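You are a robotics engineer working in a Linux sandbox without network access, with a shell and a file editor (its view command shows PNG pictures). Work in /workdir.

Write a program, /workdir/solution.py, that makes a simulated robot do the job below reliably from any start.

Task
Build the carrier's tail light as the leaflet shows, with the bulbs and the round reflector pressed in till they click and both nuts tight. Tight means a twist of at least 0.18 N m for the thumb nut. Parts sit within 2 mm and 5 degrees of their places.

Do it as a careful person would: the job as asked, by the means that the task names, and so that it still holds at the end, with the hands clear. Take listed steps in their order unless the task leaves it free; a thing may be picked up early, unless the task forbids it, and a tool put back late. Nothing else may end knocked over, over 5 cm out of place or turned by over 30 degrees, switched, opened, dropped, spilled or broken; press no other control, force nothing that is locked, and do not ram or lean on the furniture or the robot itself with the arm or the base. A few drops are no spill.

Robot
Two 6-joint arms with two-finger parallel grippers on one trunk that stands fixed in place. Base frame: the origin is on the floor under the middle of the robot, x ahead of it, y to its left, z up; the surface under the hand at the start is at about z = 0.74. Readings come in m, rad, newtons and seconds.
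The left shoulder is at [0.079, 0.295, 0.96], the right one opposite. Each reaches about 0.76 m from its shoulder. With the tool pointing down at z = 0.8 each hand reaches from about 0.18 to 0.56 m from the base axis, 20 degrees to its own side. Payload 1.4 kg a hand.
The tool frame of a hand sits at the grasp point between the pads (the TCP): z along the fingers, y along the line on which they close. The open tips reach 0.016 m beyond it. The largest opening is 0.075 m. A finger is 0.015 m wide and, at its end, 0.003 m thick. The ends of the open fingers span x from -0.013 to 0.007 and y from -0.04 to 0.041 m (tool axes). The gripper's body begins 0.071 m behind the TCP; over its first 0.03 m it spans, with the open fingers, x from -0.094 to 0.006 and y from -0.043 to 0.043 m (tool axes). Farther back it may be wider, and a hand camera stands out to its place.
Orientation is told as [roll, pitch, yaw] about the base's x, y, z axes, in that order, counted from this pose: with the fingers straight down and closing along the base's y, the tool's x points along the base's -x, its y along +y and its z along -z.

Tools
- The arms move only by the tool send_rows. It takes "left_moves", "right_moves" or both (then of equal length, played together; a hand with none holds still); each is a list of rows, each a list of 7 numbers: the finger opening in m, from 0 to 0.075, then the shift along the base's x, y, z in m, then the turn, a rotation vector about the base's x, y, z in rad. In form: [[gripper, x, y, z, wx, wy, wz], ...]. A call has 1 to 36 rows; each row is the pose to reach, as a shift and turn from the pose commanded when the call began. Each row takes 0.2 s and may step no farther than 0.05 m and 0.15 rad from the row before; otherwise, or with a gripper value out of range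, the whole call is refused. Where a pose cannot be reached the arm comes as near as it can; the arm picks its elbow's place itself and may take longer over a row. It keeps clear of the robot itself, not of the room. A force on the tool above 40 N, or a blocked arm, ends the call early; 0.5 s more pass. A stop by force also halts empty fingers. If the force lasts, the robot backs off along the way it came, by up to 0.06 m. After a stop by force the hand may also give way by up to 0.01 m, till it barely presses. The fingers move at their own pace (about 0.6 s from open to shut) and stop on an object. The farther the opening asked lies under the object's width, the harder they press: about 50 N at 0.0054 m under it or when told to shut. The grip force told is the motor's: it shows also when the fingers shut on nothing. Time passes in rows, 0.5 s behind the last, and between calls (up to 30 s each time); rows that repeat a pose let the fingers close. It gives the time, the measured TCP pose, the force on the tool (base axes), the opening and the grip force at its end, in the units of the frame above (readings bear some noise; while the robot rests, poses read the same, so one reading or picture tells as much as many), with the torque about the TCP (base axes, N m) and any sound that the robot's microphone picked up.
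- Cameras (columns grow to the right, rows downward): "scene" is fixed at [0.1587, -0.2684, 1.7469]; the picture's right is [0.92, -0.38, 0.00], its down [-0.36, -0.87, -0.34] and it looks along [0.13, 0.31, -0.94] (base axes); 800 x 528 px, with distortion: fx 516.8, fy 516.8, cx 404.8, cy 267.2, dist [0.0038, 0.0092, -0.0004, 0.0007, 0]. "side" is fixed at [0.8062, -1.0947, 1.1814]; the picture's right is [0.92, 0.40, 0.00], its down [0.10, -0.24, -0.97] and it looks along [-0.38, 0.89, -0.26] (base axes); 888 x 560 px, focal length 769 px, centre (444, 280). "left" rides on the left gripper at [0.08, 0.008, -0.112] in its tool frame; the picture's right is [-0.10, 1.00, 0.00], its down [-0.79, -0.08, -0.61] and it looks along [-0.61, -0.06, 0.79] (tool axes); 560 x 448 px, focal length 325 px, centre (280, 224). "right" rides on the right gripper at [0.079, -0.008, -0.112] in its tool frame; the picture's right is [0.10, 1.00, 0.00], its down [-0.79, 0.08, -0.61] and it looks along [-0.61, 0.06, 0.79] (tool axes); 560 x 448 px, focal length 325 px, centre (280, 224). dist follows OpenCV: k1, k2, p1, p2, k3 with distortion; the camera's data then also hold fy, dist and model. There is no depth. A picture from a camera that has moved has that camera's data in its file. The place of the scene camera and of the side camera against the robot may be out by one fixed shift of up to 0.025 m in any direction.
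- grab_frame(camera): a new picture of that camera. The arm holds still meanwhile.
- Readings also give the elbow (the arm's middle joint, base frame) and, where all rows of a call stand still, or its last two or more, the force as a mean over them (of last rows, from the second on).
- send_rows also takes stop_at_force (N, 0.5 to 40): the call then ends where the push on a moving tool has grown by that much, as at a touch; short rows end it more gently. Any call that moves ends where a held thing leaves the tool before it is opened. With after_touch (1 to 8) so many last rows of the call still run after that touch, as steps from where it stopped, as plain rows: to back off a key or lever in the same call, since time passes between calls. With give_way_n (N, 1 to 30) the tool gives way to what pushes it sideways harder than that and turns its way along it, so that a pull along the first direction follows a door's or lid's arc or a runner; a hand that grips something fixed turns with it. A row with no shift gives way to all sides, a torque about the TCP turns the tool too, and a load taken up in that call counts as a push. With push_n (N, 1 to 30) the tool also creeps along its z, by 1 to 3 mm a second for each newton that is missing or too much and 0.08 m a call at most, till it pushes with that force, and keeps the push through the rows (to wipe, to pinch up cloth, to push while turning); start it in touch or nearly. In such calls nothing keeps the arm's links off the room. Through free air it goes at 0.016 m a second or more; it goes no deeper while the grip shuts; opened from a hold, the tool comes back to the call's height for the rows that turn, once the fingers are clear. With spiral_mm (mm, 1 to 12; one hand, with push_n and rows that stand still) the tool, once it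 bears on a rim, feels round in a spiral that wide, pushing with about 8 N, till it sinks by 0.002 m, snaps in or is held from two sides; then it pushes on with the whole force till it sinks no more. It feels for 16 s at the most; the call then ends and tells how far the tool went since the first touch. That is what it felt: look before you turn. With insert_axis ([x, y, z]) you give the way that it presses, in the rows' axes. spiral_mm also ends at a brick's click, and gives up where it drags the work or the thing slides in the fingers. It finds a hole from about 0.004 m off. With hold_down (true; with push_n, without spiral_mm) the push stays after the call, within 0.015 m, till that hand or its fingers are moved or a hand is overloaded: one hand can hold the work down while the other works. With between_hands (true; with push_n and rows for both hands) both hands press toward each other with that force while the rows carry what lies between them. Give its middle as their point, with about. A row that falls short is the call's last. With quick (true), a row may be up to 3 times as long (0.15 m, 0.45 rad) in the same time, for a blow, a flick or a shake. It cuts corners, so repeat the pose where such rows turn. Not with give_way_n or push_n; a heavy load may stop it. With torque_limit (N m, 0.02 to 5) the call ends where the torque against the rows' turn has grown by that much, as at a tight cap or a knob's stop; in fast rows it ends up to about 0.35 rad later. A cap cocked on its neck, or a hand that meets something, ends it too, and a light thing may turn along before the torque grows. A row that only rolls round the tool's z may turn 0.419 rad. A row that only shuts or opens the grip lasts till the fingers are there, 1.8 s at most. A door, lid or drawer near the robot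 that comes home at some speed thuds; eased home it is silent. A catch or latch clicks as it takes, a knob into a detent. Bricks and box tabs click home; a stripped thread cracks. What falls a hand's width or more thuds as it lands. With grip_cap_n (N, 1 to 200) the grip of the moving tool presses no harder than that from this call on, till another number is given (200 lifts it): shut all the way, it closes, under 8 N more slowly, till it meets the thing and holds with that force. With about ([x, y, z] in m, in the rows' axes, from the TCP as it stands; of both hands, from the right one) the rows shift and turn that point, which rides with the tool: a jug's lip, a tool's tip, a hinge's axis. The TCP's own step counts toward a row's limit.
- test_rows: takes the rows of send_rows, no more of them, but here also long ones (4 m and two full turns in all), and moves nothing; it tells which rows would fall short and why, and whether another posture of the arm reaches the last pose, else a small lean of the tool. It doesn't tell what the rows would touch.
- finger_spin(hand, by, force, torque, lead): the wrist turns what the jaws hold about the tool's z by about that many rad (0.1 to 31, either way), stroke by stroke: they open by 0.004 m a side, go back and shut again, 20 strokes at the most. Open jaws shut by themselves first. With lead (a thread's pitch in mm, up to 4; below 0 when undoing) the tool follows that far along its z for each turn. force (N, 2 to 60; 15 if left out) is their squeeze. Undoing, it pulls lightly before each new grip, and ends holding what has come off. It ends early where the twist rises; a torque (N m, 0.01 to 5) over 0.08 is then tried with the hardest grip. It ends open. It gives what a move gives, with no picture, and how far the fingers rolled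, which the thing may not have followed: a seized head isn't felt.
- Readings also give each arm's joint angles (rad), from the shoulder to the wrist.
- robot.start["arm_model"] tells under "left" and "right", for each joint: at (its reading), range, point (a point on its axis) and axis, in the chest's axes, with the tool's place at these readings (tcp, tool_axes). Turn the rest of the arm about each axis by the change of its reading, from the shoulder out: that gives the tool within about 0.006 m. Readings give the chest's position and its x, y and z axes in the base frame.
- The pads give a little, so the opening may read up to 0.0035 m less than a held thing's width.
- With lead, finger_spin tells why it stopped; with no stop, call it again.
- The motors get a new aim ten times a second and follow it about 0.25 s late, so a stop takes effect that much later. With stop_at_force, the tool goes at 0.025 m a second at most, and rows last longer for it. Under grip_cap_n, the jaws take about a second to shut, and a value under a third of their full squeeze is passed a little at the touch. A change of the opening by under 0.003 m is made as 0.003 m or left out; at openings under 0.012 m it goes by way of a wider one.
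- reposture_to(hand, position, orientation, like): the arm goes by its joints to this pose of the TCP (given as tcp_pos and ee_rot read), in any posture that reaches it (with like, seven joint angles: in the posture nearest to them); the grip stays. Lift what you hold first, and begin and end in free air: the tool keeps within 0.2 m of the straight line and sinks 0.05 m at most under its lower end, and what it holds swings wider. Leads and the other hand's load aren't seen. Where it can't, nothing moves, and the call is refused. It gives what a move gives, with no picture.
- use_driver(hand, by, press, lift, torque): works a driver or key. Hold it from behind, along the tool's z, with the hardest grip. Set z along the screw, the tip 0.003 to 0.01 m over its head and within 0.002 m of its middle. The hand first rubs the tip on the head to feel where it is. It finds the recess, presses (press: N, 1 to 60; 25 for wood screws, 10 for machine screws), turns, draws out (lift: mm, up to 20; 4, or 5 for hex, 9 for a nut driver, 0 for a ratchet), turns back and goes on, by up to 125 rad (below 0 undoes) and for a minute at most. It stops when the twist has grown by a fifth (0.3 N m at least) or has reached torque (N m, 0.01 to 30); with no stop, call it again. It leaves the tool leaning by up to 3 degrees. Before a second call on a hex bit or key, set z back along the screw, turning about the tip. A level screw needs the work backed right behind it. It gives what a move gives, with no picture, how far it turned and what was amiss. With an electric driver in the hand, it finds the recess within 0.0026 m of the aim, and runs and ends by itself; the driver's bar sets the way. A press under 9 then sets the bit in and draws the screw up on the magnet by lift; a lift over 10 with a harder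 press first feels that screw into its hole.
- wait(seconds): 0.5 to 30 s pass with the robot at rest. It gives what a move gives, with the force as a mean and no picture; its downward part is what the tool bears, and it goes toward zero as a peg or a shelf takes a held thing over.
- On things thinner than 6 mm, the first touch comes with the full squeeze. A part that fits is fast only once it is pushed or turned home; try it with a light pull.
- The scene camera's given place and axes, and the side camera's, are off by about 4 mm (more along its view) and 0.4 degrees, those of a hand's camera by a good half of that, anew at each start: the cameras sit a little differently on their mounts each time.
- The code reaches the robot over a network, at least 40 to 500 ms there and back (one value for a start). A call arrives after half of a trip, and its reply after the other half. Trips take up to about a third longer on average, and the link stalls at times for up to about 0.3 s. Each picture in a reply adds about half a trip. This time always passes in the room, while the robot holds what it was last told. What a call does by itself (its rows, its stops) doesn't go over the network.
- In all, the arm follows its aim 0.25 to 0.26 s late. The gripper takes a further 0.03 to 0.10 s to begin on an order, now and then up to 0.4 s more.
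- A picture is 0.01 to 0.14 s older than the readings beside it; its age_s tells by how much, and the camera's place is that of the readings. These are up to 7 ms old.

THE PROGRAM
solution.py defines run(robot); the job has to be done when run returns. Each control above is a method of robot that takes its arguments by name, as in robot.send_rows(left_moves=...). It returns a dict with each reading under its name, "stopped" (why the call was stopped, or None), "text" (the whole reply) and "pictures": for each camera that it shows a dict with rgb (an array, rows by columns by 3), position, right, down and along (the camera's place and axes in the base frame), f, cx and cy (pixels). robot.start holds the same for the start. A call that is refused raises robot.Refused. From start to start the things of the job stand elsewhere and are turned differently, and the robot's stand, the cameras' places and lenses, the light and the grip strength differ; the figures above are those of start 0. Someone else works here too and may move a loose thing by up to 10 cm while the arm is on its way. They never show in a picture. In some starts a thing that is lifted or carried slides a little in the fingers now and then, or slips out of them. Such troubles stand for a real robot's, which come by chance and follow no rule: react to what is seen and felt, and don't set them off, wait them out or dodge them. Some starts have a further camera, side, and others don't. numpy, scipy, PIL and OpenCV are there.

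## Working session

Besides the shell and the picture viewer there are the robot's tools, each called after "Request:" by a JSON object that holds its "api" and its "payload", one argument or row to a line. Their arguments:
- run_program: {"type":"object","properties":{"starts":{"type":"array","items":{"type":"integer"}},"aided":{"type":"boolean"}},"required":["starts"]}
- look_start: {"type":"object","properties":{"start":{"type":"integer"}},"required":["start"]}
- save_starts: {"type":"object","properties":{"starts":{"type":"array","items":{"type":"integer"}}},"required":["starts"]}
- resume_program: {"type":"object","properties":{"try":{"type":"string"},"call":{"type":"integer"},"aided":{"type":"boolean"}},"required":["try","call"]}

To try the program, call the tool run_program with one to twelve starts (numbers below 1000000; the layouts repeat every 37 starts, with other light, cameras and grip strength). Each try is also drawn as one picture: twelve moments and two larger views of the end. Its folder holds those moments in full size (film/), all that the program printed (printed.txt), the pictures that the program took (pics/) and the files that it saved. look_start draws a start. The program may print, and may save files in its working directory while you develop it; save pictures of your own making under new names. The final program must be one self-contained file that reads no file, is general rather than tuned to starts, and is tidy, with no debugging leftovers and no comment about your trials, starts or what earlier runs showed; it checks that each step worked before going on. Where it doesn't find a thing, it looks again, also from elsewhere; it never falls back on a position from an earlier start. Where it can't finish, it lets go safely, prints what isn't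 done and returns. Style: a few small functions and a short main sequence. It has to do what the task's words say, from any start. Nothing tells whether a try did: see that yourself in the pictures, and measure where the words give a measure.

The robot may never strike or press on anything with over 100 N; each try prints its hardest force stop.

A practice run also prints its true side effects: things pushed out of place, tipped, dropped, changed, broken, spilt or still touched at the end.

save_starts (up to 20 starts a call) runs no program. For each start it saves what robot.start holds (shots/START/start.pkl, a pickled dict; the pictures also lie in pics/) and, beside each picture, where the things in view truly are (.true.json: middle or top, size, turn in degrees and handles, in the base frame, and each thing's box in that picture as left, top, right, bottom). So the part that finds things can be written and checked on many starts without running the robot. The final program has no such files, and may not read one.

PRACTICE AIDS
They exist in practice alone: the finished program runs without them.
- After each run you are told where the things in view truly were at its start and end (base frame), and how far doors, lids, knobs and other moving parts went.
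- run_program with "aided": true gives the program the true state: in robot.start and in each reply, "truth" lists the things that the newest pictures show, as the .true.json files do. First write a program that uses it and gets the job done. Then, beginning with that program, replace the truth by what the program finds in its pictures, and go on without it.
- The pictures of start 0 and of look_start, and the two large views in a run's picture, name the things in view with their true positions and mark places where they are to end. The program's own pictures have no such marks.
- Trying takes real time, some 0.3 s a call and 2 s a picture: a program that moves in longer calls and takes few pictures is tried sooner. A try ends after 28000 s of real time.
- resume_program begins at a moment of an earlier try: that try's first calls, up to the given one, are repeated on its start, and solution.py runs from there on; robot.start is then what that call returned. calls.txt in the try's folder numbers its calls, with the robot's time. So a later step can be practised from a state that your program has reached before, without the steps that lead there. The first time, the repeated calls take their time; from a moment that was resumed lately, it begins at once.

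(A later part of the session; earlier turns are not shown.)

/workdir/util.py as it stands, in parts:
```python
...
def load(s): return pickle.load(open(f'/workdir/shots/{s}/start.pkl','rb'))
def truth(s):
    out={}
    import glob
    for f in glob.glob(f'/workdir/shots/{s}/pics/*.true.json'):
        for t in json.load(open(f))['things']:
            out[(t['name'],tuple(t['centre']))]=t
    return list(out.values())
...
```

```bash
cd /workdir && cat ba.py && cat tmp/k2.py && cat tmp/c1.py && cat tmp/fr.py && cat solution.py
```

```text
"""offline: edge model of the board with named dimensions, pose fitting and bundle adjustment"""
from util import *; from kin import *
Z=.749
P0=dict(bx0=-.195,bx1=.137,by=.33,hx=.033,hy=.188,hz=.763,boss_r=.02,boss_z=.766,so=.0102,si=.0075,sz=.777,pitch=.057,
 stud_y=.171,stud_r=.0024,stud_z=.788,col_r=.008,col_z=.765,tx=-.079,ty=.025,tz=.754,tbx=-.058,tb_r=.0085,tb_i=.004,tb_z=.762,
 cx0=.034,cx1=.043,cy0=.083,cy1=.161,cz=.754,ey0=.189,ey1=.198,ex=.02,
 r1x=.028,r2x=-.027,rhx=.0145,r1y=-.268,r1h=.06,r2y=-.268,r2h=.039,rz=.758,rr=.0075,rp=.042,
 px0=.091,px1=.019,px2=-.053,py0=.302,py1=.234,pr=.0105,pz=.752,stx=-.091,sty=-.271,st_r=.01,st_i=.004,st_z=.758,
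 lx0=-.193,lx1=-.18,ly=.055,zx=.098,zhx=.029,zhy=.183,zz=.768,zz0=.759,zr=.024,zs=.003,zy=0.)
UP=np.array([0,0,1.])
def seg(a,b,n1,n2,step=.005,r=0):
    a,b=np.array(a,float),np.array(b,float); n=SEGN.setdefault(len(SEGK),max(2,int(np.linalg.norm(b-a)/step))); SEGK.append(0)
    t=(np.arange(n)+.5)/n
    return np.c_[a+t[:,None]*(b-a),np.tile(np.r_[(b-a)/np.linalg.norm(b-a),n1,n2,r],(n,1))]
SEGN={};SEGK=[]
def ring(c,r,out=1,n=24,up=1):
    a=(np.arange(n)+.5)*2*np.pi/n; e=np.c_[np.cos(a),np.sin(a),0*a]
    return np.c_[c+r*e,-e[:,1],e[:,0],0*a,np.tile(UP*up,(n,1)),e*out,0*a]
def rect(x0,x1,y0,y1,z,r=0,cut=.002,skip=(),foot=False):
    L=[]
    for k,(a,b,n) in enumerate([((x0+r,y0+cut),(x0+r,y1-cut),(-1,0,0)),((x1-r,y0+cut),(x1-r,y1-cut),(1,0,0)),((x0+cut,y0+r),(x1-cut,y0+r),(0,-1,0)),((x0+cut,y1-r),(x1-cut,y1-r),(0,1,0))]):
        if k not in skip: L.append(seg((*a,z-r),(*b,z-r),n if foot else UP,n,r=r))
    return np.vstack(L)
def model(p):
    SEGK.clear()
    from types import SimpleNamespace; g=SimpleNamespace(**p); E=[];B=[];C=[]
    def add(name,e): E.append((name,e))
    add('board',rect(g.bx0,g.bx1,-g.by,g.by,Z))
    add('housing',rect(-g.hx,g.hx,-g.hy,g.hy,g.hz,r=.003,cut=.006)); B.append((-g.hx+.001,g.hx-.001,-g.hy+.001,g.hy-.001,Z,g.hz-.001))
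    for k in range(-2,3):
        y=k*g.pitch
        add('boss',ring([0,y,g.boss_z],g.boss_r,n=32)); add('so',ring([0,y,g.sz],g.so)); add('si',ring([0,y,g.sz],g.si,-1)); C.append((0,y,g.so,Z,g.sz))
    for s in (1,-1):
        add('collar',ring([0,s*g.stud_y,g.col_z],g.col_r,n=16)); add('stud',ring([0,s*g.stud_y,g.stud_z],g.stud_r,n=8)); C.append((0,s*g.stud_y,g.stud_r,Z,g.stud_z))
        for t in (1,-1):
            x=sorted([t*g.cx0,t*g.cx1]); y=sorted([s*g.cy0,s*g.cy1]); add('cleat',rect(*x,*y,g.cz,skip=[(1-t)//2])); B.append((*x,*y,Z,g.cz))
        y=sorted([s*g.ey0,s*g.ey1]); add('cleat',rect(-g.ex,g.ex,*y,g.cz,skip=[2+(1-s)//2]))
        add('zs',ring([g.zx,g.zy+s*g.stud_y,g.zz],g.zs,-1,n=10))
    add('tab',rect(g.tx,-g.hx,-g.ty,g.ty,g.tz,r=.002,cut=.004,skip=[1])); add('tb',ring([g.tbx,0,g.tb_z],g.tb_r,n=16)); add('tbi',ring([g.tbx,0,g.tb_z],g.tb_i,-1,n=12))
    for x,y,h,ks in ((g.r1x,g.r1y,g.r1h,(-1,0,1)),(g.r2x,g.r2y,g.r2h,(-.5,.5))):
        add('rack',rect(x-g.rhx,x+g.rhx,y-h,y+h,g.rz)); B.append((x-g.rhx,x+g.rhx,y-h,y+h,Z,g.rz))
        for k in ks: add('hole',ring([x,y+k*g.rp,g.rz],g.rr,-1,n=16))
    for x,y in ((g.px0,g.py0),(g.px0,g.py1),(g.px1,g.py0),(g.px1,g.py1),(g.px2,g.py0)): add('peg',ring([x,y,g.pz],g.pr,n=20))
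    add('stand',ring([g.stx,g.sty,g.st_z],g.st_r,n=20)); add('stand',ring([g.stx,g.sty,g.st_z],g.st_i,-1,n=10))
    add('label',rect(g.lx0,g.lx1,-g.ly,g.ly,Z+.0003))
    add('bezel',rect(g.zx-g.zhx,g.zx+g.zhx,g.zy-g.zhy,g.zy+g.zhy,g.zz,cut=.012)); add('bezel0',rect(g.zx-g.zhx,g.zx+g.zhx,g.zy-g.zhy,g.zy+g.zhy,g.zz0,cut=.012,foot=True))
    B.append((g.zx-g.zhx,g.zx+g.zhx,g.zy-g.zhy,g.zy+g.zhy,g.zz0,g.zz))
    for k in range(-2,3): add('zr',ring([g.zx,g.zy+k*g.pitch,g.zz],g.zr,-1,n=32))
    return np.vstack([e for _,e in E]),np.concatenate([[n]*len(e) for n,e in E]),np.array(B),np.array(C)
def contour(E,eye):
    P=E[:,:3]; v=eye-P; v/=np.linalg.norm(v,axis=1)[:,None]
    a,b=(v*E[:,6:9]).sum(1),(v*E[:,9:12]).sum(1)
    n=np.cross(E[:,3:6],v); n/=np.linalg.norm(n,axis=1)[:,None]; n*=np.sign((n*(E[:,6:9]+E[:,9:12])).sum(1))[:,None]
    foot=(E[:,6:9]*E[:,9:12]).sum(1)>.9
    vis=np.where(foot,a>.1,(a>.05)&(b<-.0))
    return P+n*E[:,12:],vis,(a>0)&(b>0)
def hidden(P,eye,B,C):
    d=eye-P; d/=np.linalg.norm(d,axis=1)[:,None]; P=P+d*.0015
    t0=(B[None,:,0::2]-P[:,None])/d[:,None]; t1=(B[None,:,1::2]-P[:,None])/d[:,None]
    a=np.minimum(t0,t1).max(2); b=np.maximum(t0,t1).min(2); h=((b>a+.001)&(b>0)).any(1)
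    o=P[:,None,:2]-C[None,:,:2]; dd=(d[:,:2]**2).sum(1)[:,None]; m=-(o*d[:,None,:2]).sum(2)/dd; q=m*m-((o*o).sum(2)-C[:,2]**2)/dd; w=np.sqrt(np.maximum(q,0))
    a=np.maximum(m-w,np.maximum((C[:,3]-P[:,2:])/d[:,2:],0)); b=np.minimum(m+w,(C[:,4]-P[:,2:])/d[:,2:])
    return h|(b>a+.0005).any(1)
MASK={'left':[(288,281),(235,350),(62,518),(170,650),(170,672),(717,672),(830,520),(795,475),(680,375),(615,325),(556,257),(548,270),(575,495),(432,512),(432,575),(300,578),(301,305)],
'right':[(303,262),(235,350),(115,435),(62,510),(130,620),(160,672),(660,672),(760,505),(615,345),(552,283),(540,305),(545,555),(420,555),(420,495),(280,490),(307,290)]}
class View:
    def __init__(s,pic,h):
        s.rgb=pic['rgb']; s.f=pic['f']; s.c=np.array([pic['cx'],pic['cy']])-.5; s.h=h
        s.im=cv2.GaussianBlur(s.rgb.astype(np.float32),(0,0),.8)
        m=np.zeros(s.rgb.shape[:2],np.uint8); cv2.fillPoly(m,[(np.array(MASK[h])/1.5).astype(np.int32)],1); s.mask=cv2.dilate(m,np.ones((21,21))); s.mask[:4]=s.mask[-4:]=s.mask[:,:4]=s.mask[:,-4:]=1
    def uv(s,P):
        c=(P-s.pose[:3,3])@s.pose[:3,:3]; return s.f*c[...,:2]/np.maximum(c[...,2:],1e-3)+s.c
    def free(s,uv):
        i=np.clip(np.round(uv).astype(int),0,[559,447]); return s.mask[i[:,1],i[:,0]]==0
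def profile(v,uv,n,reach,step=.5):
    k=np.arange(-reach-1,reach+1.01,step); t=n[:,::-1]*[1,-1]; S=0
    for o in (-1.5,0,1.5):
        q=(uv[:,None]+k[None,:,None]*n[:,None]+o*t[:,None]).astype(np.float32)
        S=S+cv2.remap(v.im,q[...,0],q[...,1],cv2.INTER_CUBIC,borderMode=cv2.BORDER_REPLICATE)/3
    d=int(1/step); G=np.linalg.norm(S[:,2*d:]-S[:,:-2*d],axis=2)
    return k[d:-d],G
def match(v,E,B,C,reach,tall=None,crease=()):
    eye=v.pose[:3,3]; P,vis,cr=contour(E,eye); vis|=cr&crease; uv=v.uv(P); vis&=v.free(uv)
    i=np.flatnonzero(vis); i=i[~hidden(P[i],eye,B,C if tall is None else np.vstack([C,tall]))]
    t=v.uv(P[i]+E[i,3:6]*1e-4)-uv[i]; t/=np.linalg.norm(t,axis=1)[:,None]; n=t[:,::-1]*[1,-1]
    if len(i)==0: return i,uv[i],n,np.zeros(0)
    k,G=profile(v,uv[i],n,reach)
    pk=(G[:,1:-1]>=G[:,:-2])&(G[:,1:-1]>G[:,2:]); sc=pk*np.sqrt(G[:,1:-1])*np.exp(-.5*(k[1:-1]/(reach*.7))**2); j=sc.argmax(1)+1; r=np.arange(len(i))
    a,b,c=G[r,j-1],G[r,j],G[r,j+1]; off=k[j]+.25*(a-c)/np.minimum(a-2*b+c,-1e-6)
    w=np.clip((b-10)/50,0,1)*(sc.max(1)>0)
    return i,uv[i]+np.clip(off,-reach,reach)[:,None]*n,n,w
def jpose(v,P,n):
    c=(P-v.pose[:3,3])@v.pose[:3,:3]; g=v.f/c[:,2:]*np.c_[n,-(n*c[:,:2]).sum(1)/c[:,2]]; g=g@v.pose[:3,:3].T
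    return g,np.c_[-g,-np.cross(P-v.pose[:3,3],g)]
def nudge(M,d): return T(rot(d[3:])@M[:3,:3],M[:3,3]+d[:3])
def coarse(v,E,B,C,tall,R=50):
    g=cv2.GaussianBlur(v.im,(0,0),1.5); gx=cv2.Sobel(g,-1,1,0)/8; gy=cv2.Sobel(g,-1,0,1)/8
    maps=[np.pad(cv2.GaussianBlur(np.minimum(np.linalg.norm(gx*np.cos(a)+gy*np.sin(a),axis=2),10)-np.minimum(np.linalg.norm(gy*np.cos(a)-gx*np.sin(a),axis=2),10),(0,0),2)*(1-v.mask),R) for a in np.arange(12)*np.pi/12]
    M=v.pose; best=(-1e9,)
    for roll in np.radians(np.arange(-6,6.1,2)):
      for dz in (-.012,0,.012):
        v.pose=nudge(M,np.r_[M[:3,2]*dz,M[:3,2]*roll]); eye=v.pose[:3,3]; P,vis,_=contour(E,eye); uv=v.uv(P); i=np.flatnonzero(vis&(uv>0).all(1)&(uv<[559,447]).all(1)); i=i[~hidden(P[i],eye,B,C)]
        t=v.uv(P[i]+E[i,3:6]*1e-4)-uv[i]; b=np.round((np.arctan2(t[:,1],t[:,0])+np.pi/2)/np.pi*12).astype(int)%12; S=0
        for (x,y),k,w in zip(uv[i].round().astype(int),b,np.linalg.norm(t,axis=1)): S=S+maps[k][y:y+2*R+1:2,x:x+2*R+1:2]
        if len(i) and S.max()>best[0]:
            y,x=np.array(np.unravel_index(S.argmax(),S.shape))*2-R; best=(S.max(),nudge(v.pose,np.r_[0,0,0,v.pose[:3,:3]@[y/v.f/1.1,-x/v.f/1.1,0]]))
    v.pose=best[1]
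def track(v,E,B,C,tall,crease,reaches=(12,8,6,4,3,2,2)):
    for reach in reaches:
        i,q,n,w=match(v,E,B,C,reach,tall,crease)
        for it in range(4):
            P=contour(E[i],v.pose[:3,3])[0]; r=((q-v.uv(P))*n).sum(1); W=w/(1+(r/(reach*.3))**2); J=jpose(v,P,n)[1]
            v.pose=nudge(v.pose,np.linalg.solve(J.T*W@J+np.diag([1e5]*3+[1e3]*3),J.T@(W*r)))
    return (w*(np.abs(r)<1)).sum(),len(i)
def draw(v,E,B,C,crease,s=1.5):
    im=cv2.resize(v.rgb,None,fx=s,fy=s,interpolation=cv2.INTER_CUBIC); i,q,n,w=match(v,E,B,C,3,None,crease)
    for u in (v.uv(contour(E[i],v.pose[:3,3])[0])+.5)*s-.5: cv2.circle(im,tuple((u*8).round().astype(int)),9,(0,255,0),-1,cv2.LINE_AA,3)
    return im
def views(path,s):
    L=pickle.load(open(path,'rb')); tr=truth(s); b=[t for t in tr if t['name']=='lens bezel'][0]['centre']; o=np.array([b[0]-.098,b[1],0]); V=[]
    tall=np.array([[*(t['centre'][:2]-o[:2]),max(t['size'][:2])*(.55 if t['tilt']<5 else 1),Z,t['foot_top_z'][1]] for t in tr if t['name']!='lens bezel'])
    for l in L:
        for h,p in l['pictures'].items():
            if h in SIDE:
                v=View(p,h); v.read=cam_pose(p); v.read[:3,:3]=Rot.from_matrix(v.read[:3,:3]).as_matrix(); v.pose=T(p=-o)@v.read; v.o=o; v.l=l; v.tall=tall; v.s=s; V.append(v)
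    return V
from ba import *
np.set_printoptions(precision=1,suppress=True,linewidth=200)
p,V=pickle.load(open('tmp/ba.pkl','rb'))
def rv(R): return Rot.from_matrix(R).as_rotvec()
def feats(q,h,cam,dq):
    M,F=fk(q,h,True); pts=[((F[1][:3,3]+F[2][:3,3])/2,1.0,1),((F[2][:3,3]+F[3][:3,3])/2,.8,2),(F[4][:3,3],.4,3),((M@[-.044,0,-.11,1])[:3],.8,5)]
    ax=[F[0][:3,2],-F[1][:3,1],F[2][:3,1],-F[3][:3,1],F[4][:3,0],F[5][:3,2]]
    g=np.array([sum(np.cross(P-F[i][:3,3],[0,0,-9.8*m])@ax[i] for P,m,k in pts if k>=i) for i in range(6)])
    J=[np.r_[np.cross(ax[i],cam-F[i][:3,3]),ax[i]] for i in range(6)]; f={}
    for i in range(6):
        f[f'off{i}']=[J[i]]; f[f'g{i}']=[J[i]*g[i]]; f[f'sg{i}']=[J[i]*np.tanh(g[i]*10)]; f[f'gain{i}']=[J[i]*q[i]]; f[f'sc{i}']=[J[i]*np.sin(q[i]),J[i]*np.cos(q[i])]; f[f'sc2{i}']=[J[i]*np.sin(2*q[i]),J[i]*np.cos(2*q[i])];f[f'dir{i}']=[J[i]*np.tanh(dq[i]*30)]
    for i,X in enumerate([T(p=F[0][:3,3])]+F[:5]+[M]):
        f[f'T{i}']=[np.r_[X[:3,k],0,0,0] for k in range(3)]; f[f'R{i}']=[np.r_[np.cross(X[:3,k],cam-X[:3,3]),X[:3,k]] for k in range(3)]
    return f,np.array(J).T
D=[]
for s in (0,33,36):
  L=pickle.load(open(f'runs/004_start{s}/log.pkl','rb'))
  for h in SIDE:
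    W=[v for v in V if v[0]==s and v[1]==h]
    X=np.mean([np.linalg.inv(read_pose(v[5],h))@v[2] for v in W],0); X[:3,:3]=Rot.from_matrix(X[:3,:3]).as_matrix()
    A=[];Y=[];JJ=[]
    for v in W:
        k=[i for i,l in enumerate(L) if l['clock']==v[5]['clock']][0]; pr=[l for l in L[:k] if l['h']==h][-1]['cmd']; ln=line(pr,L[k]['cmd'])
        q=ik(v[2]@np.linalg.inv(X),h); M=T(p=v[4]+[.001,0,0])@v[3]
        f,J=feats(q,h,v[2][:3,3],ik(ln[-1],h)-ik(([pr]+ln)[-2],h)); y=np.r_[M[:3,3]-v[2][:3,3],rv(M[:3,:3]@v[2][:3,:3].T)]
        A.append(np.array(sum(f.values(),[])).T); Y.append(y); JJ.append(J)
    D.append((np.array(A),np.array(Y),np.array(JJ)))
names=list(f); grp=np.concatenate([[i]*len(f[n]) for i,n in enumerate(names)])
var=np.full(len(names),.005**2); S0=np.diag([.0005]*3+[.002]*3)**2; jv=np.full(6,.002**2); Wt=[np.ones(len(d[1])) for d in D]; sv=np.diag(S0).copy()
for it in range(80):
    num=np.zeros(len(names)); den=num.copy(); R=[];mus=[]; jn=np.zeros(6); sn=np.zeros(6); cnt=0
    for (A,Y,J),w in zip(D,Wt):
        Si=np.linalg.inv(np.diag(sv)+(J*jv)@J.transpose(0,2,1)); H=np.einsum('nai,nab,nbj->ij',A*w[:,None,None],Si,A,optimize=True)+np.diag(1/var[grp]); Cv=np.linalg.inv(H); mu=Cv@np.einsum('nai,nab,nb->i',A*w[:,None,None],Si,Y)
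        r=Y-A@mu; m=np.einsum('na,nab,nb->n',r,Si,r); w[:]=np.where(m>25,25/m,1)**2 if it>3 else np.minimum(1,np.median(m)*3/m); R.append(r); mus.append(mu)
        num+=np.bincount(grp,mu**2); den+=np.bincount(grp,1-np.diag(Cv)/var[grp])
        RR=r[:,:,None]*r[:,None]+A@Cv@A.transpose(0,2,1); Z_=Si@RR@Si-Si
        jn+=np.einsum('n,nai,nab,nbi->i',w,J,Z_,J); sn+=np.einsum('n,naa->a',w,Z_); cnt+=w.sum()
    var=np.maximum(num/np.maximum(den,1e-9),1e-12); jv=jv+jv**2*jn/cnt; sv=sv+sv**2*sn/cnt
for i,n in enumerate(names):
    if var[i]>2e-4**2: print(n,round(var[i]**.5*1e3,1),np.array([m[grp==i] for m in mus]).ravel()*1e3)
print('joint noise',jv**.5*1e3,'white',sv**.5*1e3); print(np.median(np.abs(np.vstack(R)),0)*1500,[(w<.5).sum() for w in Wt])
from ba import *
p,V=pickle.load(open('tmp/ba.pkl','rb'))
def allviews():
    out=[]
    for s in (0,33,36):
        L=pickle.load(open(f'runs/004_start{s}/log.pkl','rb'))
        for v in V:
            if v[0]==s:
                l=[l for l in L if l['clock']==v[5]['clock']][0]; w=View(l['pictures'][v[1]],v[1]); w.pose=v[3]; w.s=s; w.o=v[4]+[.001,0,0]; out.append(w)
    return out
def crop(v,P,half=.028,n=240):
    d=P-v.pose[:3,3]; D=np.linalg.norm(d); z=d/D; x=np.cross(z,[0,0,1]); x/=np.linalg.norm(x); y=np.cross(z,x); k=np.linspace(-half,half,n)
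    uv=v.uv(P+k[None,:,None]*x+k[:,None,None]*y).astype(np.float32); im=cv2.remap(v.rgb,uv[...,0],uv[...,1],cv2.INTER_CUBIC)
    cv2.putText(im,'%d %d'%(np.degrees(np.arccos(-z[2])),D*1e3),(2,14),0,.5,(0,255,255)); return im,np.degrees(np.arccos(-z[2])),D
if __name__=='__main__':
    W=allviews(); ims=[]
    for s,P in [(0,(.31,.257,.76)),(0,(.305,.37,.757)),(0,(.463,-.212,.757)),(0,(.247,-.208,.757)),(36,(.608,-.27,.752)),(33,(.64,-.277,.748)),(36,(.305,-.24,.757))]:
        c=[crop(v,np.array(P)-v.o,n=200) for v in W if v.s==s and v.free(v.uv(np.array([P])-v.o))[0]]
        c=sorted(sorted(c,key=lambda c:c[2])[:12],key=lambda c:c[1]); c=[c[int(k)] for k in np.linspace(0,len(c)-1,8)] if c else []
        ims+=[x[0] for x in c]
    save('tmp/a.png',grid(ims,8))
from util import *; from kin import *
import sys
np.set_printoptions(precision=1,suppress=True,linewidth=180)
def jac(q,h):
    M=fk(q,h); J=np.zeros((6,6))
    for i in range(6):
        d=q.copy(); d[i]+=1e-5; N=fk(d,h); J[:3,i]=(N-M)[:3,3]/1e-5; J[3:,i]=Rot.from_matrix(N[:3,:3]@M[:3,:3].T).as_rotvec()/1e-5
    return J
def qread(l,h):
    j=np.delete(l[h+'_joint angles'],2); s=SIDE[h]
    return np.array([-s*j[0],np.pi/2-j[1],j[2]-.2395,1.3313-j[3],s*(j[4]-np.pi/2),s*j[5]])
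if __name__=='__main__':
  for s in (0,33,36):
    L=pickle.load(open(f'runs/004_start{s}/log.pkl','rb'))
    for h in SIDE:
        E=[];Tq=[];D=[];off=[];prev=None;big=[]
        for l in L:
            if l['h']!=h: continue
            q=qread(l,h); qc=ik(l['cmd'],h); tau=jac(q,h).T@np.r_[l[h+'_contact_force'],l[h+'_ft_torque']]
            off.append(fk(q,h)[:3,3]-l[h+'_tcp_pos'])
            if prev is not None: E.append(qc-q);Tq.append(tau);D.append(qc-prev[0]);big.append(q-prev[1])
            prev=qc,q
        E,Tq,D,big=map(np.array,(E,Tq,D,big))
        print(s,h,'fk off',np.mean(off,0)*1e3,np.std(off,0)*1e3)
        for i in range(6):
            m=np.abs(D[:,i])>.1; k=np.polyfit(E[:,i],Tq[:,i],1); sg=np.sign(D[m,i]); f=np.polyfit(sg,E[m,i],1)
            print('  j',i,'Kp %.1f off %.1f mrad res %.2f Nm'%(k[0],-k[1]/k[0]*1e3,np.std(Tq[:,i]-np.polyval(k,E[:,i]))),' lag %.1f bias %.1f sd %.1f'%(f[0]*1e3,f[1]*1e3,np.std(E[m,i]-np.polyval(f,sg))*1e3))
        if s==0 and h=='left':
            for a,b,c in list(zip(D,big,E))[27:]: print(a*1e3,b*1e3,c*1e3)
import sys; sys.path.insert(0,'/workdir')
import numpy as np, pickle, time, os
from kin import *
np.set_printoptions(precision=1,suppress=True,linewidth=200)
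LOG=[]
def run(robot):
    st=dict(robot.start); cmd={h:read_pose(st,h) for h in SIDE}; G={h:.075 for h in SIDE}
    def send(h,poses,tag='',**kw):
        a=read_pose(st,h); t=st['clock']
        r=robot.send_rows(**{h+'_moves':rows_for(cmd[h],poses,G[h])},**kw); d=poses[-1][:3,3]-cmd[h][:3,3]; cmd[h]=poses[-1]; st.update(r); b=read_pose(st,h)
        LOG.append({**r,'h':h,'cmd':cmd[h],'pictures':{},'tag':tag})
        if tag: print(tag,round(st['clock']-t,1),d*1e3,(b-a)[:3,3]*1e3,(cmd[h]-b)[:3,3]*1e3,r[h+'_contact_force'],r[h+'_grip_width'],r['stopped'] or '')
        return r
    def shot(c):
        r=robot.grab_frame(camera=c); LOG[-1]['pictures'].update({k:dict(v) for k,v in r['pictures'].items()})
    def by(h,d,n=1,hold=0): return [T(cmd[h][:3,:3],cmd[h][:3,3]+np.array(d)*1e-3*min(k/n,1)) for k in range(1,n+1+hold)]
    send('right',line(cmd['right'],tool([.27,-.46,.98]))); send('left',line(cmd['left'],tool([.3,.3,.98])))
    for h in SIDE:
        s=SIDE[h]; send(h,line(cmd[h],tool([.27,.27*s,.9])))
        for g in (.075,.06,.045,.03,.015,0,.075):
            G[h]=g; send(h,[cmd[h]]*3); shot(h)
    send('right',line(cmd['right'],tool([.36,-.1,1.0],1.3,1.0)))
    for yaw in (-1.57,-.8,0,.8,1.57):
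        send('left',line(cmd['left'],tool([.42,.2,.93],yaw))); shot('right'); shot('side')
    send('right',line(cmd['right'],tool([.27,-.46,.98])))
    h='left'; send(h,line(cmd[h],tool([.31,.12,.83])))
    for k in range(4): send(h,by(h,[0,0,0]),'zero')
    for ax in range(3):
        for sg in (1,-1):
            for k in range(6): send(h,by(h,np.eye(3)[ax]*sg*1.),'step')
    for ax in range(3):
        for sg in (1,-1): send(h,by(h,np.eye(3)[ax]*sg*4.,3,3),'slow')
    for f in (2,4,8):
        r=send(h,by(h,[0,0,-30],3),'air%d'%f,stop_at_force=f); cmd[h]=read_pose(st,h) if r['stopped'] else cmd[h]; send(h,by(h,[0,0,30],1),'up')
    G[h]=0; send(h,[cmd[h]]*3)
    for f in (3,8):
        r=send(h,by(h,[0,0,-90],6),'touch%d'%f,stop_at_force=f); print(r['text'][:400]); cmd[h]=read_pose(st,h); send(h,by(h,[0,0,0]),'zero'); send(h,by(h,[0,0,4]),'up')
        r=send(h,by(h,[0,0,0],1,14),'push',push_n=f*2); print(r['text'][:300]); cmd[h]=read_pose(st,h); send(h,by(h,[0,0,0]),'zero'); send(h,by(h,[0,0,20]),'up')
    pickle.dump(LOG,open('log.pkl','wb'))
```

View /workdir/start0/pics/000_scene.png

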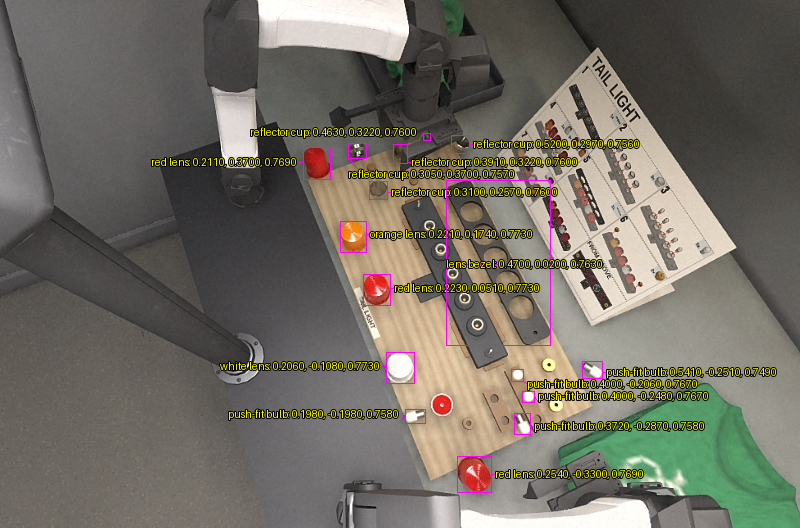

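```bash
cd /workdir && ./py tmp/c1.py && ls runs/* shots/0 shots/0/pics && ./py -c "
from util import *
for t in truth(0): print(t)
import pickle
p,V=pickle.load(open('tmp/ba.pkl','rb')); print({k:round(v,4) for k,v in p.items()})
"
```

```text
runs/003_start0:
calls.txt
film
film.png
log.pkl
pics
printed.txt
solution.py

runs/004_start0:
calls.txt
film
film.png
log.pkl
pics
printed.txt
solution.py

runs/004_start33:
calls.txt
film
film.png
log.pkl
pics
printed.txt
solution.py

runs/004_start36:
calls.txt
film
film.png
log.pkl
pics
printed.txt
solution.py

runs/005_start0:
calls.txt
film
film.png
log.pkl
pics
printed.txt
solution.py

shots/0:
pics
start.pkl

shots/0/pics:
000_left.json
000_left.png
000_left.true.json
000_right.json
000_right.png
000_right.true.json
000_scene.json
000_scene.png
000_scene.true.json
000_side.json
000_side.png
000_side.true.json
{'name': 'reflector cup', 'centre': [0.463, 0.322, 0.76], 'size': [0.038, 0.036, 0.022], 'yaw': -90.0, 'tilt': 0, 'foot_top_z': [0.749, 0.771], 'box': [363, 188, 398, 213]}
{'name': 'orange lens', 'centre': [0.221, 0.174, 0.773], 'size': [0.053, 0.05, 0.048], 'yaw': 143.0, 'tilt': 0, 'foot_top_z': [0.749, 0.797]}
{'name': 'reflector cup', 'centre': [0.52, 0.297, 0.756], 'size': [0.038, 0.036, 0.022], 'yaw': 88.0, 'tilt': 26, 'foot_top_z': [0.738, 0.774], 'box': [337, 226, 369, 252]}
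{'name': 'red lens', 'centre': [0.223, 0.051, 0.773], 'size': [0.053, 0.05, 0.048], 'yaw': 91.0, 'tilt': 0, 'foot_top_z': [0.749, 0.797]}
{'name': 'reflector cup', 'centre': [0.391, 0.322, 0.76], 'size': [0.038, 0.036, 0.022], 'yaw': -90.0, 'tilt': 0, 'foot_top_z': [0.749, 0.771], 'box': [370, 124, 411, 163]}
{'name': 'red lens', 'centre': [0.254, -0.33, 0.769], 'size': [0.053, 0.05, 0.048], 'yaw': -54.0, 'tilt': 13, 'foot_top_z': [0.738, 0.8]}
{'name': 'reflector cup', 'centre': [0.31, 0.257, 0.76], 'size': [0.038, 0.036, 0.022], 'yaw': 57.0, 'tilt': 0, 'foot_top_z': [0.749, 0.771], 'box': [306, 32, 351, 83]}
{'name': 'white lens', 'centre': [0.206, -0.108, 0.773], 'size': [0.053, 0.05, 0.048], 'yaw': 121.0, 'tilt': 0, 'foot_top_z': [0.749, 0.797]}
{'name': 'reflector cup', 'centre': [0.305, 0.37, 0.757], 'size': [0.038, 0.036, 0.022], 'yaw': -161.0, 'tilt': 69, 'foot_top_z': [0.729, 0.785], 'box': [438, 17, 480, 68]}
{'name': 'red lens', 'centre': [0.211, 0.37, 0.769], 'size': [0.053, 0.05, 0.048], 'yaw': 144.0, 'tilt': 13, 'foot_top_z': [0.737, 0.8]}
{'name': 'lens bezel', 'centre': [0.47, 0.02, 0.763], 'size': [0.366, 0.058, 0.009], 'yaw': -90.0, 'tilt': 0, 'foot_top_z': [0.759, 0.768], 'box': [0, 189, 278, 244]}
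{'name': 'push-fit bulb', 'centre': [0.4, -0.206, 0.767], 'size': [0.019, 0.019, 0.036], 'yaw': -90.0, 'tilt': 0, 'foot_top_z': [0.749, 0.785]}
{'name': 'push-fit bulb', 'centre': [0.4, -0.248, 0.767], 'size': [0.019, 0.019, 0.036], 'yaw': -90.0, 'tilt': 0, 'foot_top_z': [0.749, 0.785]}
{'name': 'push-fit bulb', 'centre': [0.541, -0.251, 0.749], 'size': [0.019, 0.019, 0.036], 'yaw': 123.0, 'tilt': 90, 'foot_top_z': [0.74, 0.759]}
{'name': 'push-fit bulb', 'centre': [0.198, -0.198, 0.758], 'size': [0.019, 0.019, 0.036], 'yaw': -6.0, 'tilt': 90, 'foot_top_z': [0.749, 0.768]}
{'name': 'push-fit bulb', 'centre': [0.372, -0.287, 0.758], 'size': [0.019, 0.019, 0.036], 'yaw': 87.0, 'tilt': 90, 'foot_top_z': [0.749, 0.768]}
{'bx0': np.float64(-0.1923), 'bx1': np.float64(0.1361), 'by': np.float64(0.3292), 'hx': np.float64(0.0329), 'hy': np.float64(0.1858), 'hz': np.float64(0.7626), 'boss_r': np.float64(0.0181), 'boss_z': np.float64(0.7675), 'so': np.float64(0.011), 'si': np.float64(0.0077), 'sz': np.float64(0.7804), 'pitch': np.float64(0.0559), 'stud_y': np.float64(0.1679), 'stud_r': np.float64(0.002), 'stud_z': np.float64(0.7868), 'col_r': np.float64(0.0012), 'col_z': np.float64(0.7746), 'tx': np.float64(-0.0789), 'ty': np.float64(0.025), 'tz': np.float64(0.7549), 'tbx': np.float64(-0.057), 'tb_r': np.float64(0.0045), 'tb_i': np.float64(0.0045), 'tb_z': np.float64(0.7635), 'cx0': np.float64(0.034), 'cx1': np.float64(0.0425), 'cy0': np.float64(0.0841), 'cy1': np.float64(0.1575), 'cz': np.float64(0.7536), 'ey0': np.float64(0.189), 'ey1': np.float64(0.1957), 'ex': np.float64(0.0193), 'r1x': np.float64(0.027), 'r2x': np.float64(-0.028), 'rhx': np.float64(0.0142), 'r1y': np.float64(-0.2679), 'r1h': np.float64(0.0593), 'r2y': np.float64(-0.2679), 'r2h': np.float64(0.0382), 'rz': np.float64(0.759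), 'rr': np.float64(0.0077), 'rp': np.float64(0.042), 'px0': np.float64(0.0901), 'px1': np.float64(0.0182), 'px2': np.float64(-0.0538), 'py0': np.float64(0.302), 'py1': np.float64(0.234), 'pr': np.float64(0.0104), 'pz': np.float64(0.7501), 'stx': np.float64(-0.0931), 'sty': np.float64(-0.2696), 'st_r': np.float64(0.0078), 'st_i': np.float64(0.0026), 'st_z': np.float64(0.758), 'lx0': np.float64(-0.1907), 'lx1': np.float64(-0.1773), 'ly': np.float64(0.055), 'zx': np.float64(0.0969), 'zhx': np.float64(0.029), 'zhy': np.float64(0.1833), 'zz': np.float64(0.768), 'zz0': np.float64(0.7593), 'zr': np.float64(0.0242), 'zs': np.float64(0.0033), 'zy': np.float64(0.0)}
```

View /workdir/tmp/a.png

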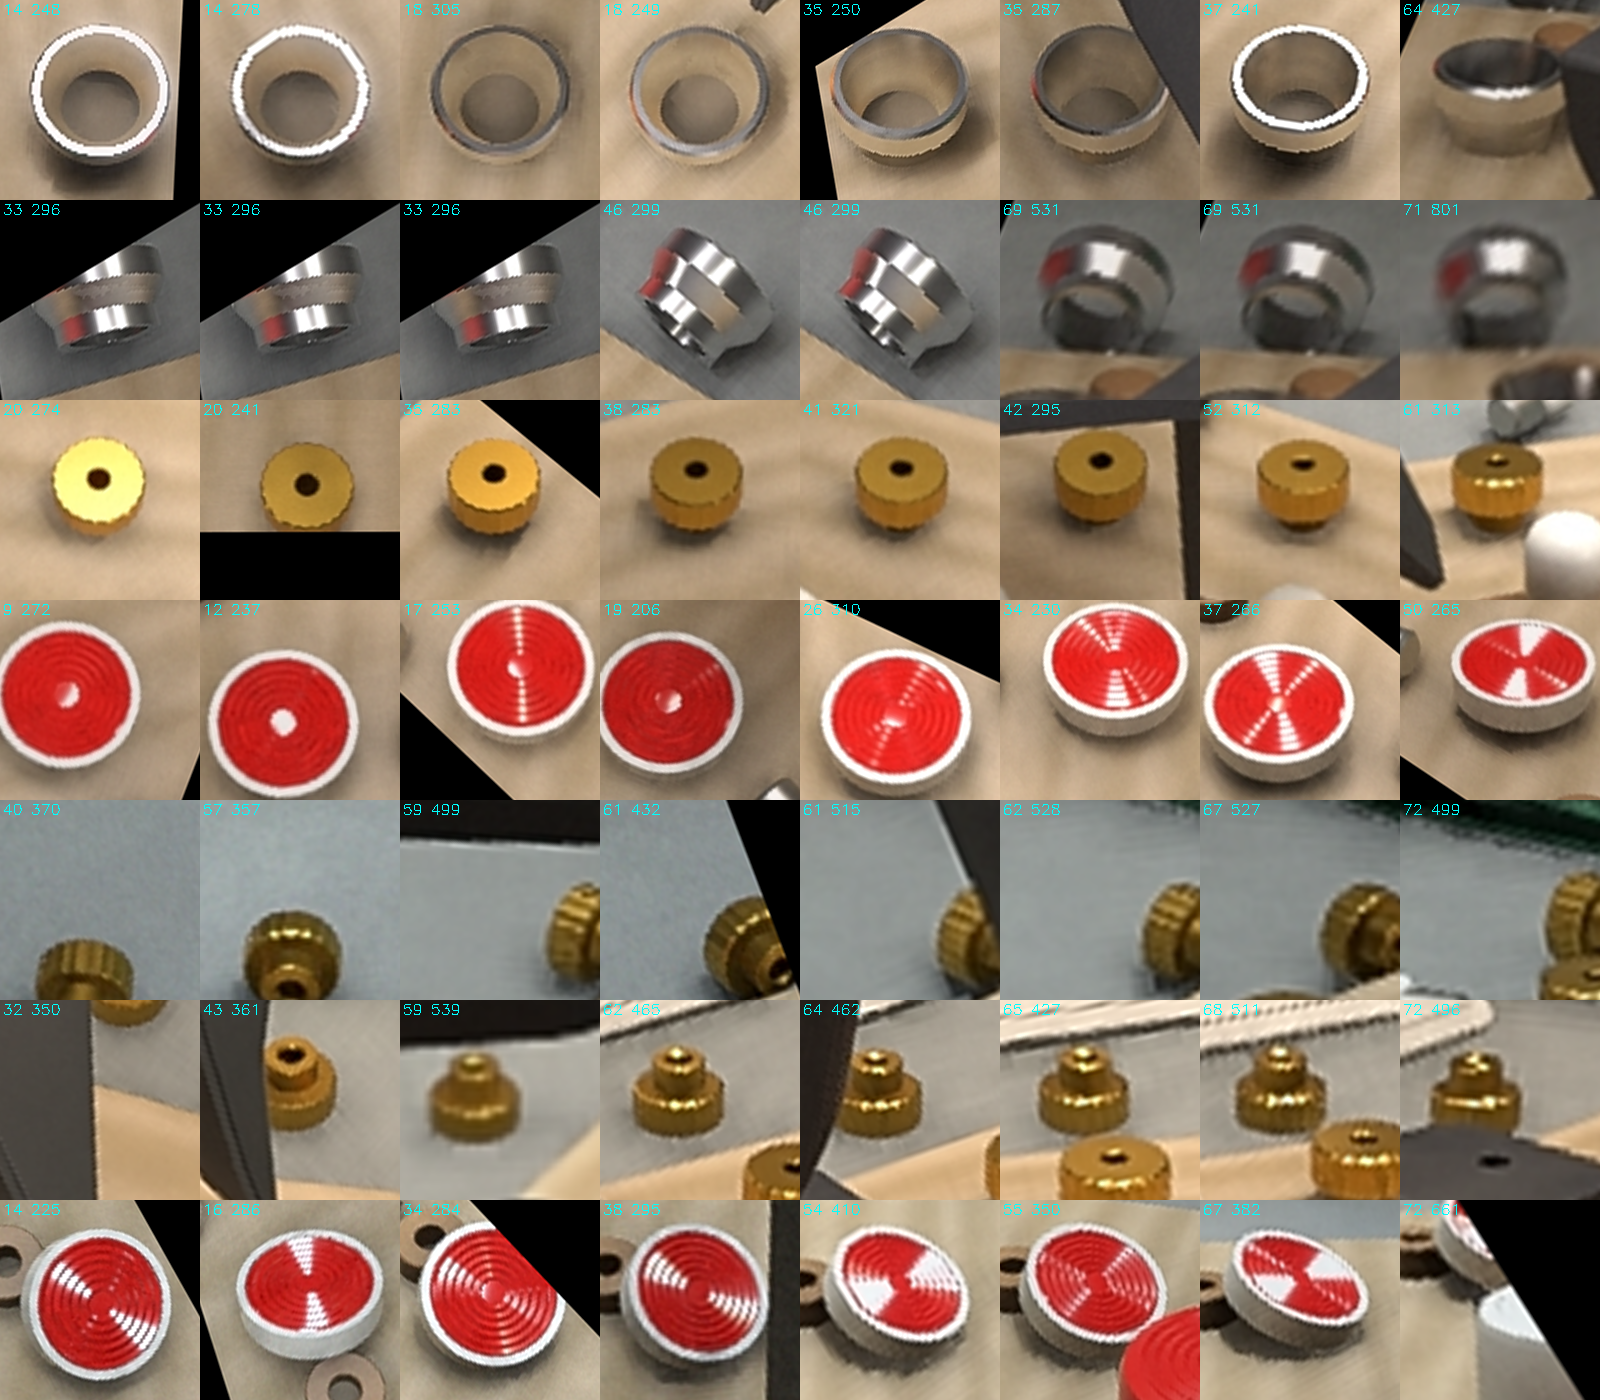

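```bash
cd /workdir && ./py tmp/fr.py | cut -c1-170 | head -75; ./py tmp/k2.py | cut -c1-200
```

```text
0 left fk off [-0.   0.1 -0. ] [0.3 0.3 0.2]
  j 0 Kp -7.0 off -21.2 mrad res 0.35 Nm  lag 3.0 bias -8.7 sd 6.8
  j 1 Kp -10.9 off -2.0 mrad res 0.63 Nm  lag 7.6 bias 0.1 sd 10.2
  j 2 Kp 36.1 off 3.4 mrad res 1.68 Nm  lag 5.9 bias -0.7 sd 15.1
  j 3 Kp -39.9 off -3.0 mrad res 1.21 Nm  lag -0.3 bias -3.9 sd 11.7
  j 4 Kp 1.6 off 18.9 mrad res 0.13 Nm  lag 3.3 bias 7.5 sd 5.6
  j 5 Kp -10.5 off -3.2 mrad res 0.14 Nm  lag 2.4 bias -9.0 sd 4.4
[-2.  -0.1 -0.8 -2.8  1.7  2.2] [-2.  7.  1. -1.  0.  2.] [ -9.    4.    7.1  -3.6   8.5 -11.8]
[ 1.5 15.4  7.  -2.7 -2.4 -7.8] [ 4. 12.  7. -2. -5. -9.] [-11.5   7.4   7.1  -4.3  11.1 -10.6]
[ 16.6  16.4  24.7  21.9  -3.9 -16.4] [ 12.  15.  25.  21.   0. -12.] [ -6.9   8.8   6.8  -3.4   7.2 -15. ]
[ 29.9 -28.2  -6.4   1.2  16.7 -17.3] [ 33. -15.  -2.   0.  10. -23.] [-10.   -4.4   2.4  -2.2  13.9  -9.3]
[-3.7 -0.6 -2.3 -2.3  2.8  3.8] [-3. -2.  0.  0.  0.  0.] [-10.7  -3.1   0.   -4.6  16.7  -5.5]
[0. 0. 0. 0. 0. 0.] [ 1.  2.  0. -2.  0.  0.] [-11.7  -5.1   0.   -2.6  16.7  -5.5]
[ 6.1 -0.6  6.8 11.3 -5.3 -9.9] [ 6. -5.  0.  7.  0. -5.] [-11.5  -0.6   6.9   1.7  11.4 -10.4]
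[-5.1 18.1 17.   5.5 20.9  5.7] [-4.  7. 14.  5. 19.  2.] [-12.6  10.5   9.9   2.2  13.3  -6.7]
[-10.   11.5  17.   35.6   2.6   2.1] [-3. 12. 17. 35.  2. -2.] [-19.6  10.    9.9   2.7  13.9  -2.6]
[-0.2  3.7  4.5  1.5 -4.7  2.3] [-2.  1.  2.  0. -2.  3.] [-17.8  12.7  12.4   4.2  11.2  -3.3]
[ 4.5  0.1 -6.1 -7.9 -3.8 -0.3] [ 3.  2.  0. -2. -7.  0.] [-16.3  10.8   6.3  -1.7  14.3  -3.6]
[0. 0. 0. 0. 0. 0.] [-1.  2.  0.  0.  2.  0.] [-15.3   8.8   6.3  -1.7  12.3  -3.6]
[-9.4 26.5 22.7  5.3  4.4 12.1] [-7. 26. 21.  9.  4.  9.] [-17.7   9.3   8.   -5.4  12.7  -0.5]
[-12.  -12.9 -25.  -38.7  17.7  13.4] [-14.  -2. -23. -42.  17.  12.] [-15.6  -1.6   6.   -2.1  13.4   0.9]
[ 0.7 -3.4 -2.2 -0.4  2.   0.8] [ 0.  0.  0.  0.  0. -1.] [-14.9  -5.    3.8  -2.5  15.4   2.7]
[-13.9  -1.8  -1.9  -0.4   4.   14.6] [-14.  -7.  -1.   0.   5.  22.] [-14.9   0.2   3.   -2.9  14.4  -4.7]
[  5.3  -4.  -36.2 -22.9   7.2   0.4] [  3.  -5. -32. -15.   5.   0.] [-12.5   1.1  -1.2 -10.8  16.6  -4.3]
[0. 0. 0. 0. 0. 0.] [0. 0. 0. 1. 0. 0.] [-12.5   1.1  -1.2 -11.8  16.6  -4.3]
[-13.2   5.8  86.1  78.3  35.1  -7.8] [-10.   0.  77.  68.  30.  -5.] [-15.8   6.9   7.9  -1.5  21.6  -7. ]
[ 0.8  4.1  2.7 -2.7  0.5 -5.1] [-2.  0.  2. -1.  5.  3.] [-12.9  11.    8.6  -3.1  17.1 -15.1]
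[-1.4 -2.2  6.2 11.4 -5.1  3.4] [ 0.  2.  7.  8. -1. -7.] [-14.4   6.8   7.8   0.3  13.   -4.7]
[  8.1 -10.4  11.3  24.8   5.   -7.5] [ 3.  0. 14. 27.  7. -5.] [-9.2 -3.6  5.1 -1.9 11.  -7.2]
[-19.4 -59.1 -92.7 -63.1  11.8  11.6] [-12. -54. -82. -55.   7.  11.] [-16.7  -8.7  -5.5 -10.   15.7  -6.5]
[0. 0. 0. 0. 0. 0.] [0. 0. 0. 0. 0. 0.] [-16.7  -8.7  -5.5 -10.   15.7  -6.5]
[-2.7 -4.  -0.6  2.2  0.2 -0.6] [-5. -5.  0.  0. -2. -2.] [-14.3  -7.7  -6.1  -7.8  17.9  -5.2]
[ 1.8 -2.5 -4.2  1.2 -6.4 -7.6] [ 4. -6. -9.  2.  0. -5.] [-16.5  -4.2  -1.4  -8.6  11.5  -7.7]
[-12.7  19.   23.9  12.7   3.2  19. ] [-11.  11.  21.   7.   0.  10.] [-18.2   3.9   1.6  -2.9  14.8   1.2]
[ 4.1 -8.  46.3 80.1 12.8 10.2] [ 5.  0. 40. 74. 12. 14.] [-19.2  -4.1   7.8   3.2  15.6  -2.5]
[-0.6  2.3  2.2 -0.3 -1.1  0.8] [-5. -2.  4.  3.  0.  0.] [-14.8   0.2   6.   -0.1  14.5  -1.7]
[0. 0. 0. 0. 0. 0.] [2. 0. 0. 0. 0. 0.] [-16.8   0.2   6.   -0.1  14.5  -1.7]
[ 872.1  298.9 -146.5 -479.  -115.7 -867.6] [ 857.  285. -151. -480. -105. -853.] [ -1.7  14.   10.5   0.9   3.8 -16.3]
0 right fk off [ 0.1 -0.  -0.1] [0.2 0.2 0.2]
  j 0 Kp -15.7 off 2.5 mrad res 0.34 Nm  lag 1.0 bias -0.8 sd 4.8
  j 1 Kp -12.5 off -10.1 mrad res 0.62 Nm  lag 3.9 bias 1.4 sd 11.8
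  j 2 Kp -11.5 off 18.3 mrad res 1.66 Nm  lag 0.8 bias 0.2 sd 15.1
  j 3 Kp 22.2 off 6.3 mrad res 1.18 Nm  lag 3.0 bias 0.4 sd 6.7
  j 4 Kp -6.4 off 0.3 mrad res 0.14 Nm  lag 3.1 bias 0.6 sd 2.2
  j 5 Kp -4.0 off 8.9 mrad res 0.15 Nm  lag 1.3 bias 2.1 sd 4.6
33 left fk off [ 0. -0. -0.] [0.3 0.2 0.3]
  j 0 Kp -6.8 off 1.4 mrad res 0.27 Nm  lag 1.1 bias -1.4 sd 4.6
  j 1 Kp 28.4 off -0.5 mrad res 0.53 Nm  lag 7.4 bias -6.6 sd 7.1
  j 2 Kp -51.5 off -1.7 mrad res 1.42 Nm  lag 9.7 bias -7.5 sd 8.7
  j 3 Kp 39.5 off 3.5 mrad res 1.07 Nm  lag 6.0 bias -3.7 sd 7.9
  j 4 Kp -4.5 off -0.3 mrad res 0.13 Nm  lag 3.1 bias 1.0 sd 3.3
  j 5 Kp -11.7 off 0.8 mrad res 0.16 Nm  lag 5.0 bias 1.2 sd 4.7
33 right fk off [ 0. -0. -0.] [0.3 0.3 0.2]
  j 0 Kp -8.3 off -7.1 mrad res 0.33 Nm  lag 1.7 bias 1.3 sd 3.0
  j 1 Kp 30.2 off 5.6 mrad res 0.47 Nm  lag 4.0 bias -1.5 sd 5.8
  j 2 Kp -110.3 off 3.0 mrad res 1.22 Nm  lag 3.1 bias -2.4 sd 7.6
  j 3 Kp 77.8 off 5.2 mrad res 0.92 Nm  lag 2.0 bias -1.6 sd 5.6
  j 4 Kp -8.4 off -1.4 mrad res 0.13 Nm  lag 4.4 bias -0.0 sd 2.3
  j 5 Kp -12.6 off 1.9 mrad res 0.14 Nm  lag 2.9 bias -0.3 sd 3.4
36 left fk off [-0.  0. -0.] [0.2 0.2 0.2]
  j 0 Kp -3.3 off -3.1 mrad res 0.27 Nm  lag 2.6 bias 0.9 sd 3.2
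  j 1 Kp 19.1 off 10.1 mrad res 0.61 Nm  lag 5.4 bias -2.3 sd 6.1
  j 2 Kp -98.0 off 1.5 mrad res 1.49 Nm  lag 3.9 bias -2.0 sd 6.7
  j 3 Kp 26.8 off 4.1 mrad res 1.16 Nm  lag 1.9 bias -2.0 sd 4.3
  j 4 Kp -8.9 off -2.5 mrad res 0.12 Nm  lag 3.1 bias -0.6 sd 2.1
  j 5 Kp -8.6 off 1.2 mrad res 0.12 Nm  lag 2.8 bias -0.7 sd 3.4
36 right fk off [ 0.  -0.  -0.1] [0.3 0.2 0.2]
  j 0 Kp -23.4 off -0.5 mrad res 0.36 Nm  lag 1.7 bias 1.1 sd 2.1
  j 1 Kp 32.7 off 2.6 mrad res 0.53 Nm  lag 6.1 bias -2.8 sd 4.9
  j 2 Kp -83.9 off -4.0 mrad res 1.41 Nm  lag 6.5 bias -5.2 sd 7.4
  j 3 Kp 67.5 off -2.8 mrad res 1.08 Nm  lag 2.6 bias -3.6 sd 4.6
  j 4 Kp -13.6 off 1.4 mrad res 0.13 Nm  lag 1.9 bias 1.1 sd 3.5
  j 5 Kp -16.7 off 0.1 mrad res 0.13 Nm  lag 4.5 bias -0.2 sd 3.1
sc20 0.3 [-0.   0.1 -0.  -0.   0.1  0.1  0.   0.1  0.   0.1 -0.1  0.1]
dir0 2.0 [-2.2 -2.4 -1.6 -1.5 -1.9 -2. ]
off1 4.6 [-3.8 -3.5  0.7 -3.8 -3.7 -0.9]
g1 1.0 [1.2 1.1 1.1 1.1 0.6 1. ]
sg1 4.6 [ 3.8  3.5 -0.7  3.8  3.7  0.9]
dir1 0.4 [-0.6 -0.3 -0.3 -0.2 -0.3 -0.3]
off2 2.1 [ 0.9  1.3 -0.9  1.5  0.1  0.4]
g2 1.5 [1.4 1.8 0.2 1.2 1.6 1.3]
sg2 2.1 [ 0.9  1.3 -0.9  1.5  0.1  0.4]
off3 39.9 [-29.4 -34.4 -50.  -38.4 -15.4  57.3]
g3 6.2 [3.9 7.8 5.2 7.5 4.9 4.7]
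sg3 2.4 [3.1 1.5 2.7 1.9 2.5 1.9]
gain3 1.6 [-0.8 -1.7 -1.  -1.   0.4 -0.8]
dir3 0.4 [-0.4 -0.2 -0.1 -0.1 -0.2 -0.5]
off4 21.1 [ -2.5  15.4 -14.3  -8.4 -46.3  -0.9]
g4 2.6 [0.6 0.6 0.7 0.7 0.2 0.4]
sg4 3.0 [4.  2.4 2.9 1.5 2.9 2.8]
gain4 3.3 [-2.  -2.5 -2.3 -3.2 -0.9 -2. ]
sc4 0.7 [-0.1 -0.  -0.1 -0.1 -0.1  0.  -0.1  0.2 -0.  -0.  -0.1 -0.1]
sc24 0.7 [-0.1 -0.1 -0.1 -0.2 -0.1  0.1 -0.2  0.6 -0.1  0.1 -0.1 -0.2]
dir4 1.1 [-0.4 -0.8 -0.8 -1.4 -1.2 -1.1]
off5 31.2 [ 45.   13.  -13.6   9.6  57.4  -5.5]
sg5 67.5 [ 20.  -19.5  -4.8 -54.   -3.6  13.4]
dir5 0.5 [-0.2 -0.3 -0.3  0.2 -0.7 -0.7]
T0 6.4 [  8.2   2.7  -3.4  10.7  -0.4  -3.5  11.3   0.9  -4.8  10.7   2.5  -4.4   5.1   5.5  -3.5 -12.9  -0.2   0.1]
R0 12.9 [ -1.4 -26.   -0.4  -0.4 -22.4  -6.5  -0.8 -14.3   3.4   3.3 -24.6  -1.8   0.  -22.5  14.6  -0.  -14.7  -1.3]
T1 0.2 [-0.1 -0.  -0.  -0.1 -0.  -0.   0.1  0.  -0.  -0.2  0.1 -0.  -0.  -0.1 -0.   0.1 -0.2  0. ]
R1 0.8 [ 0.3  0.1 -0.  -0.7  0.1 -0.  -0.3 -0.   0.  -0.3  0.1 -0.  -0.2  0.1  0.1  0.7  0.  -0. ]
R5 0.5 [-0.  -0.4  0.   0.   0.1  0.  -0.  -0.2 -0.  -0.   0.2  0.  -0.  -0.1  0.  -0.   0.3 -0. ]
T6 2.1 [-3.  -0.2  2.8  2.  -2.4 -3.4  2.4  0.7 -2.  -1.1 -1.5 -3.   2.5  0.  -3.3  1.3  1.1 -0. ]
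R6 2.9 [ 2.5  0.2 -0.4  3.3 -0.4  0.1 -2.8  5.5  0.1  0.6 -1.6  0.  -0.1  3.6 -0.5 -4.5  3.2 -0. ]
joint noise [1.3 0.2 0.2 0.4 0.5 0.4] white [0.2 0.3 0.3 0.8 0.9 0.5]
[0.3 0.5 0.2 0.8 0.9 1.7] [np.int64(2), np.int64(1), np.int64(0), np.int64(4), np.int64(3), np.int64(1)]
```

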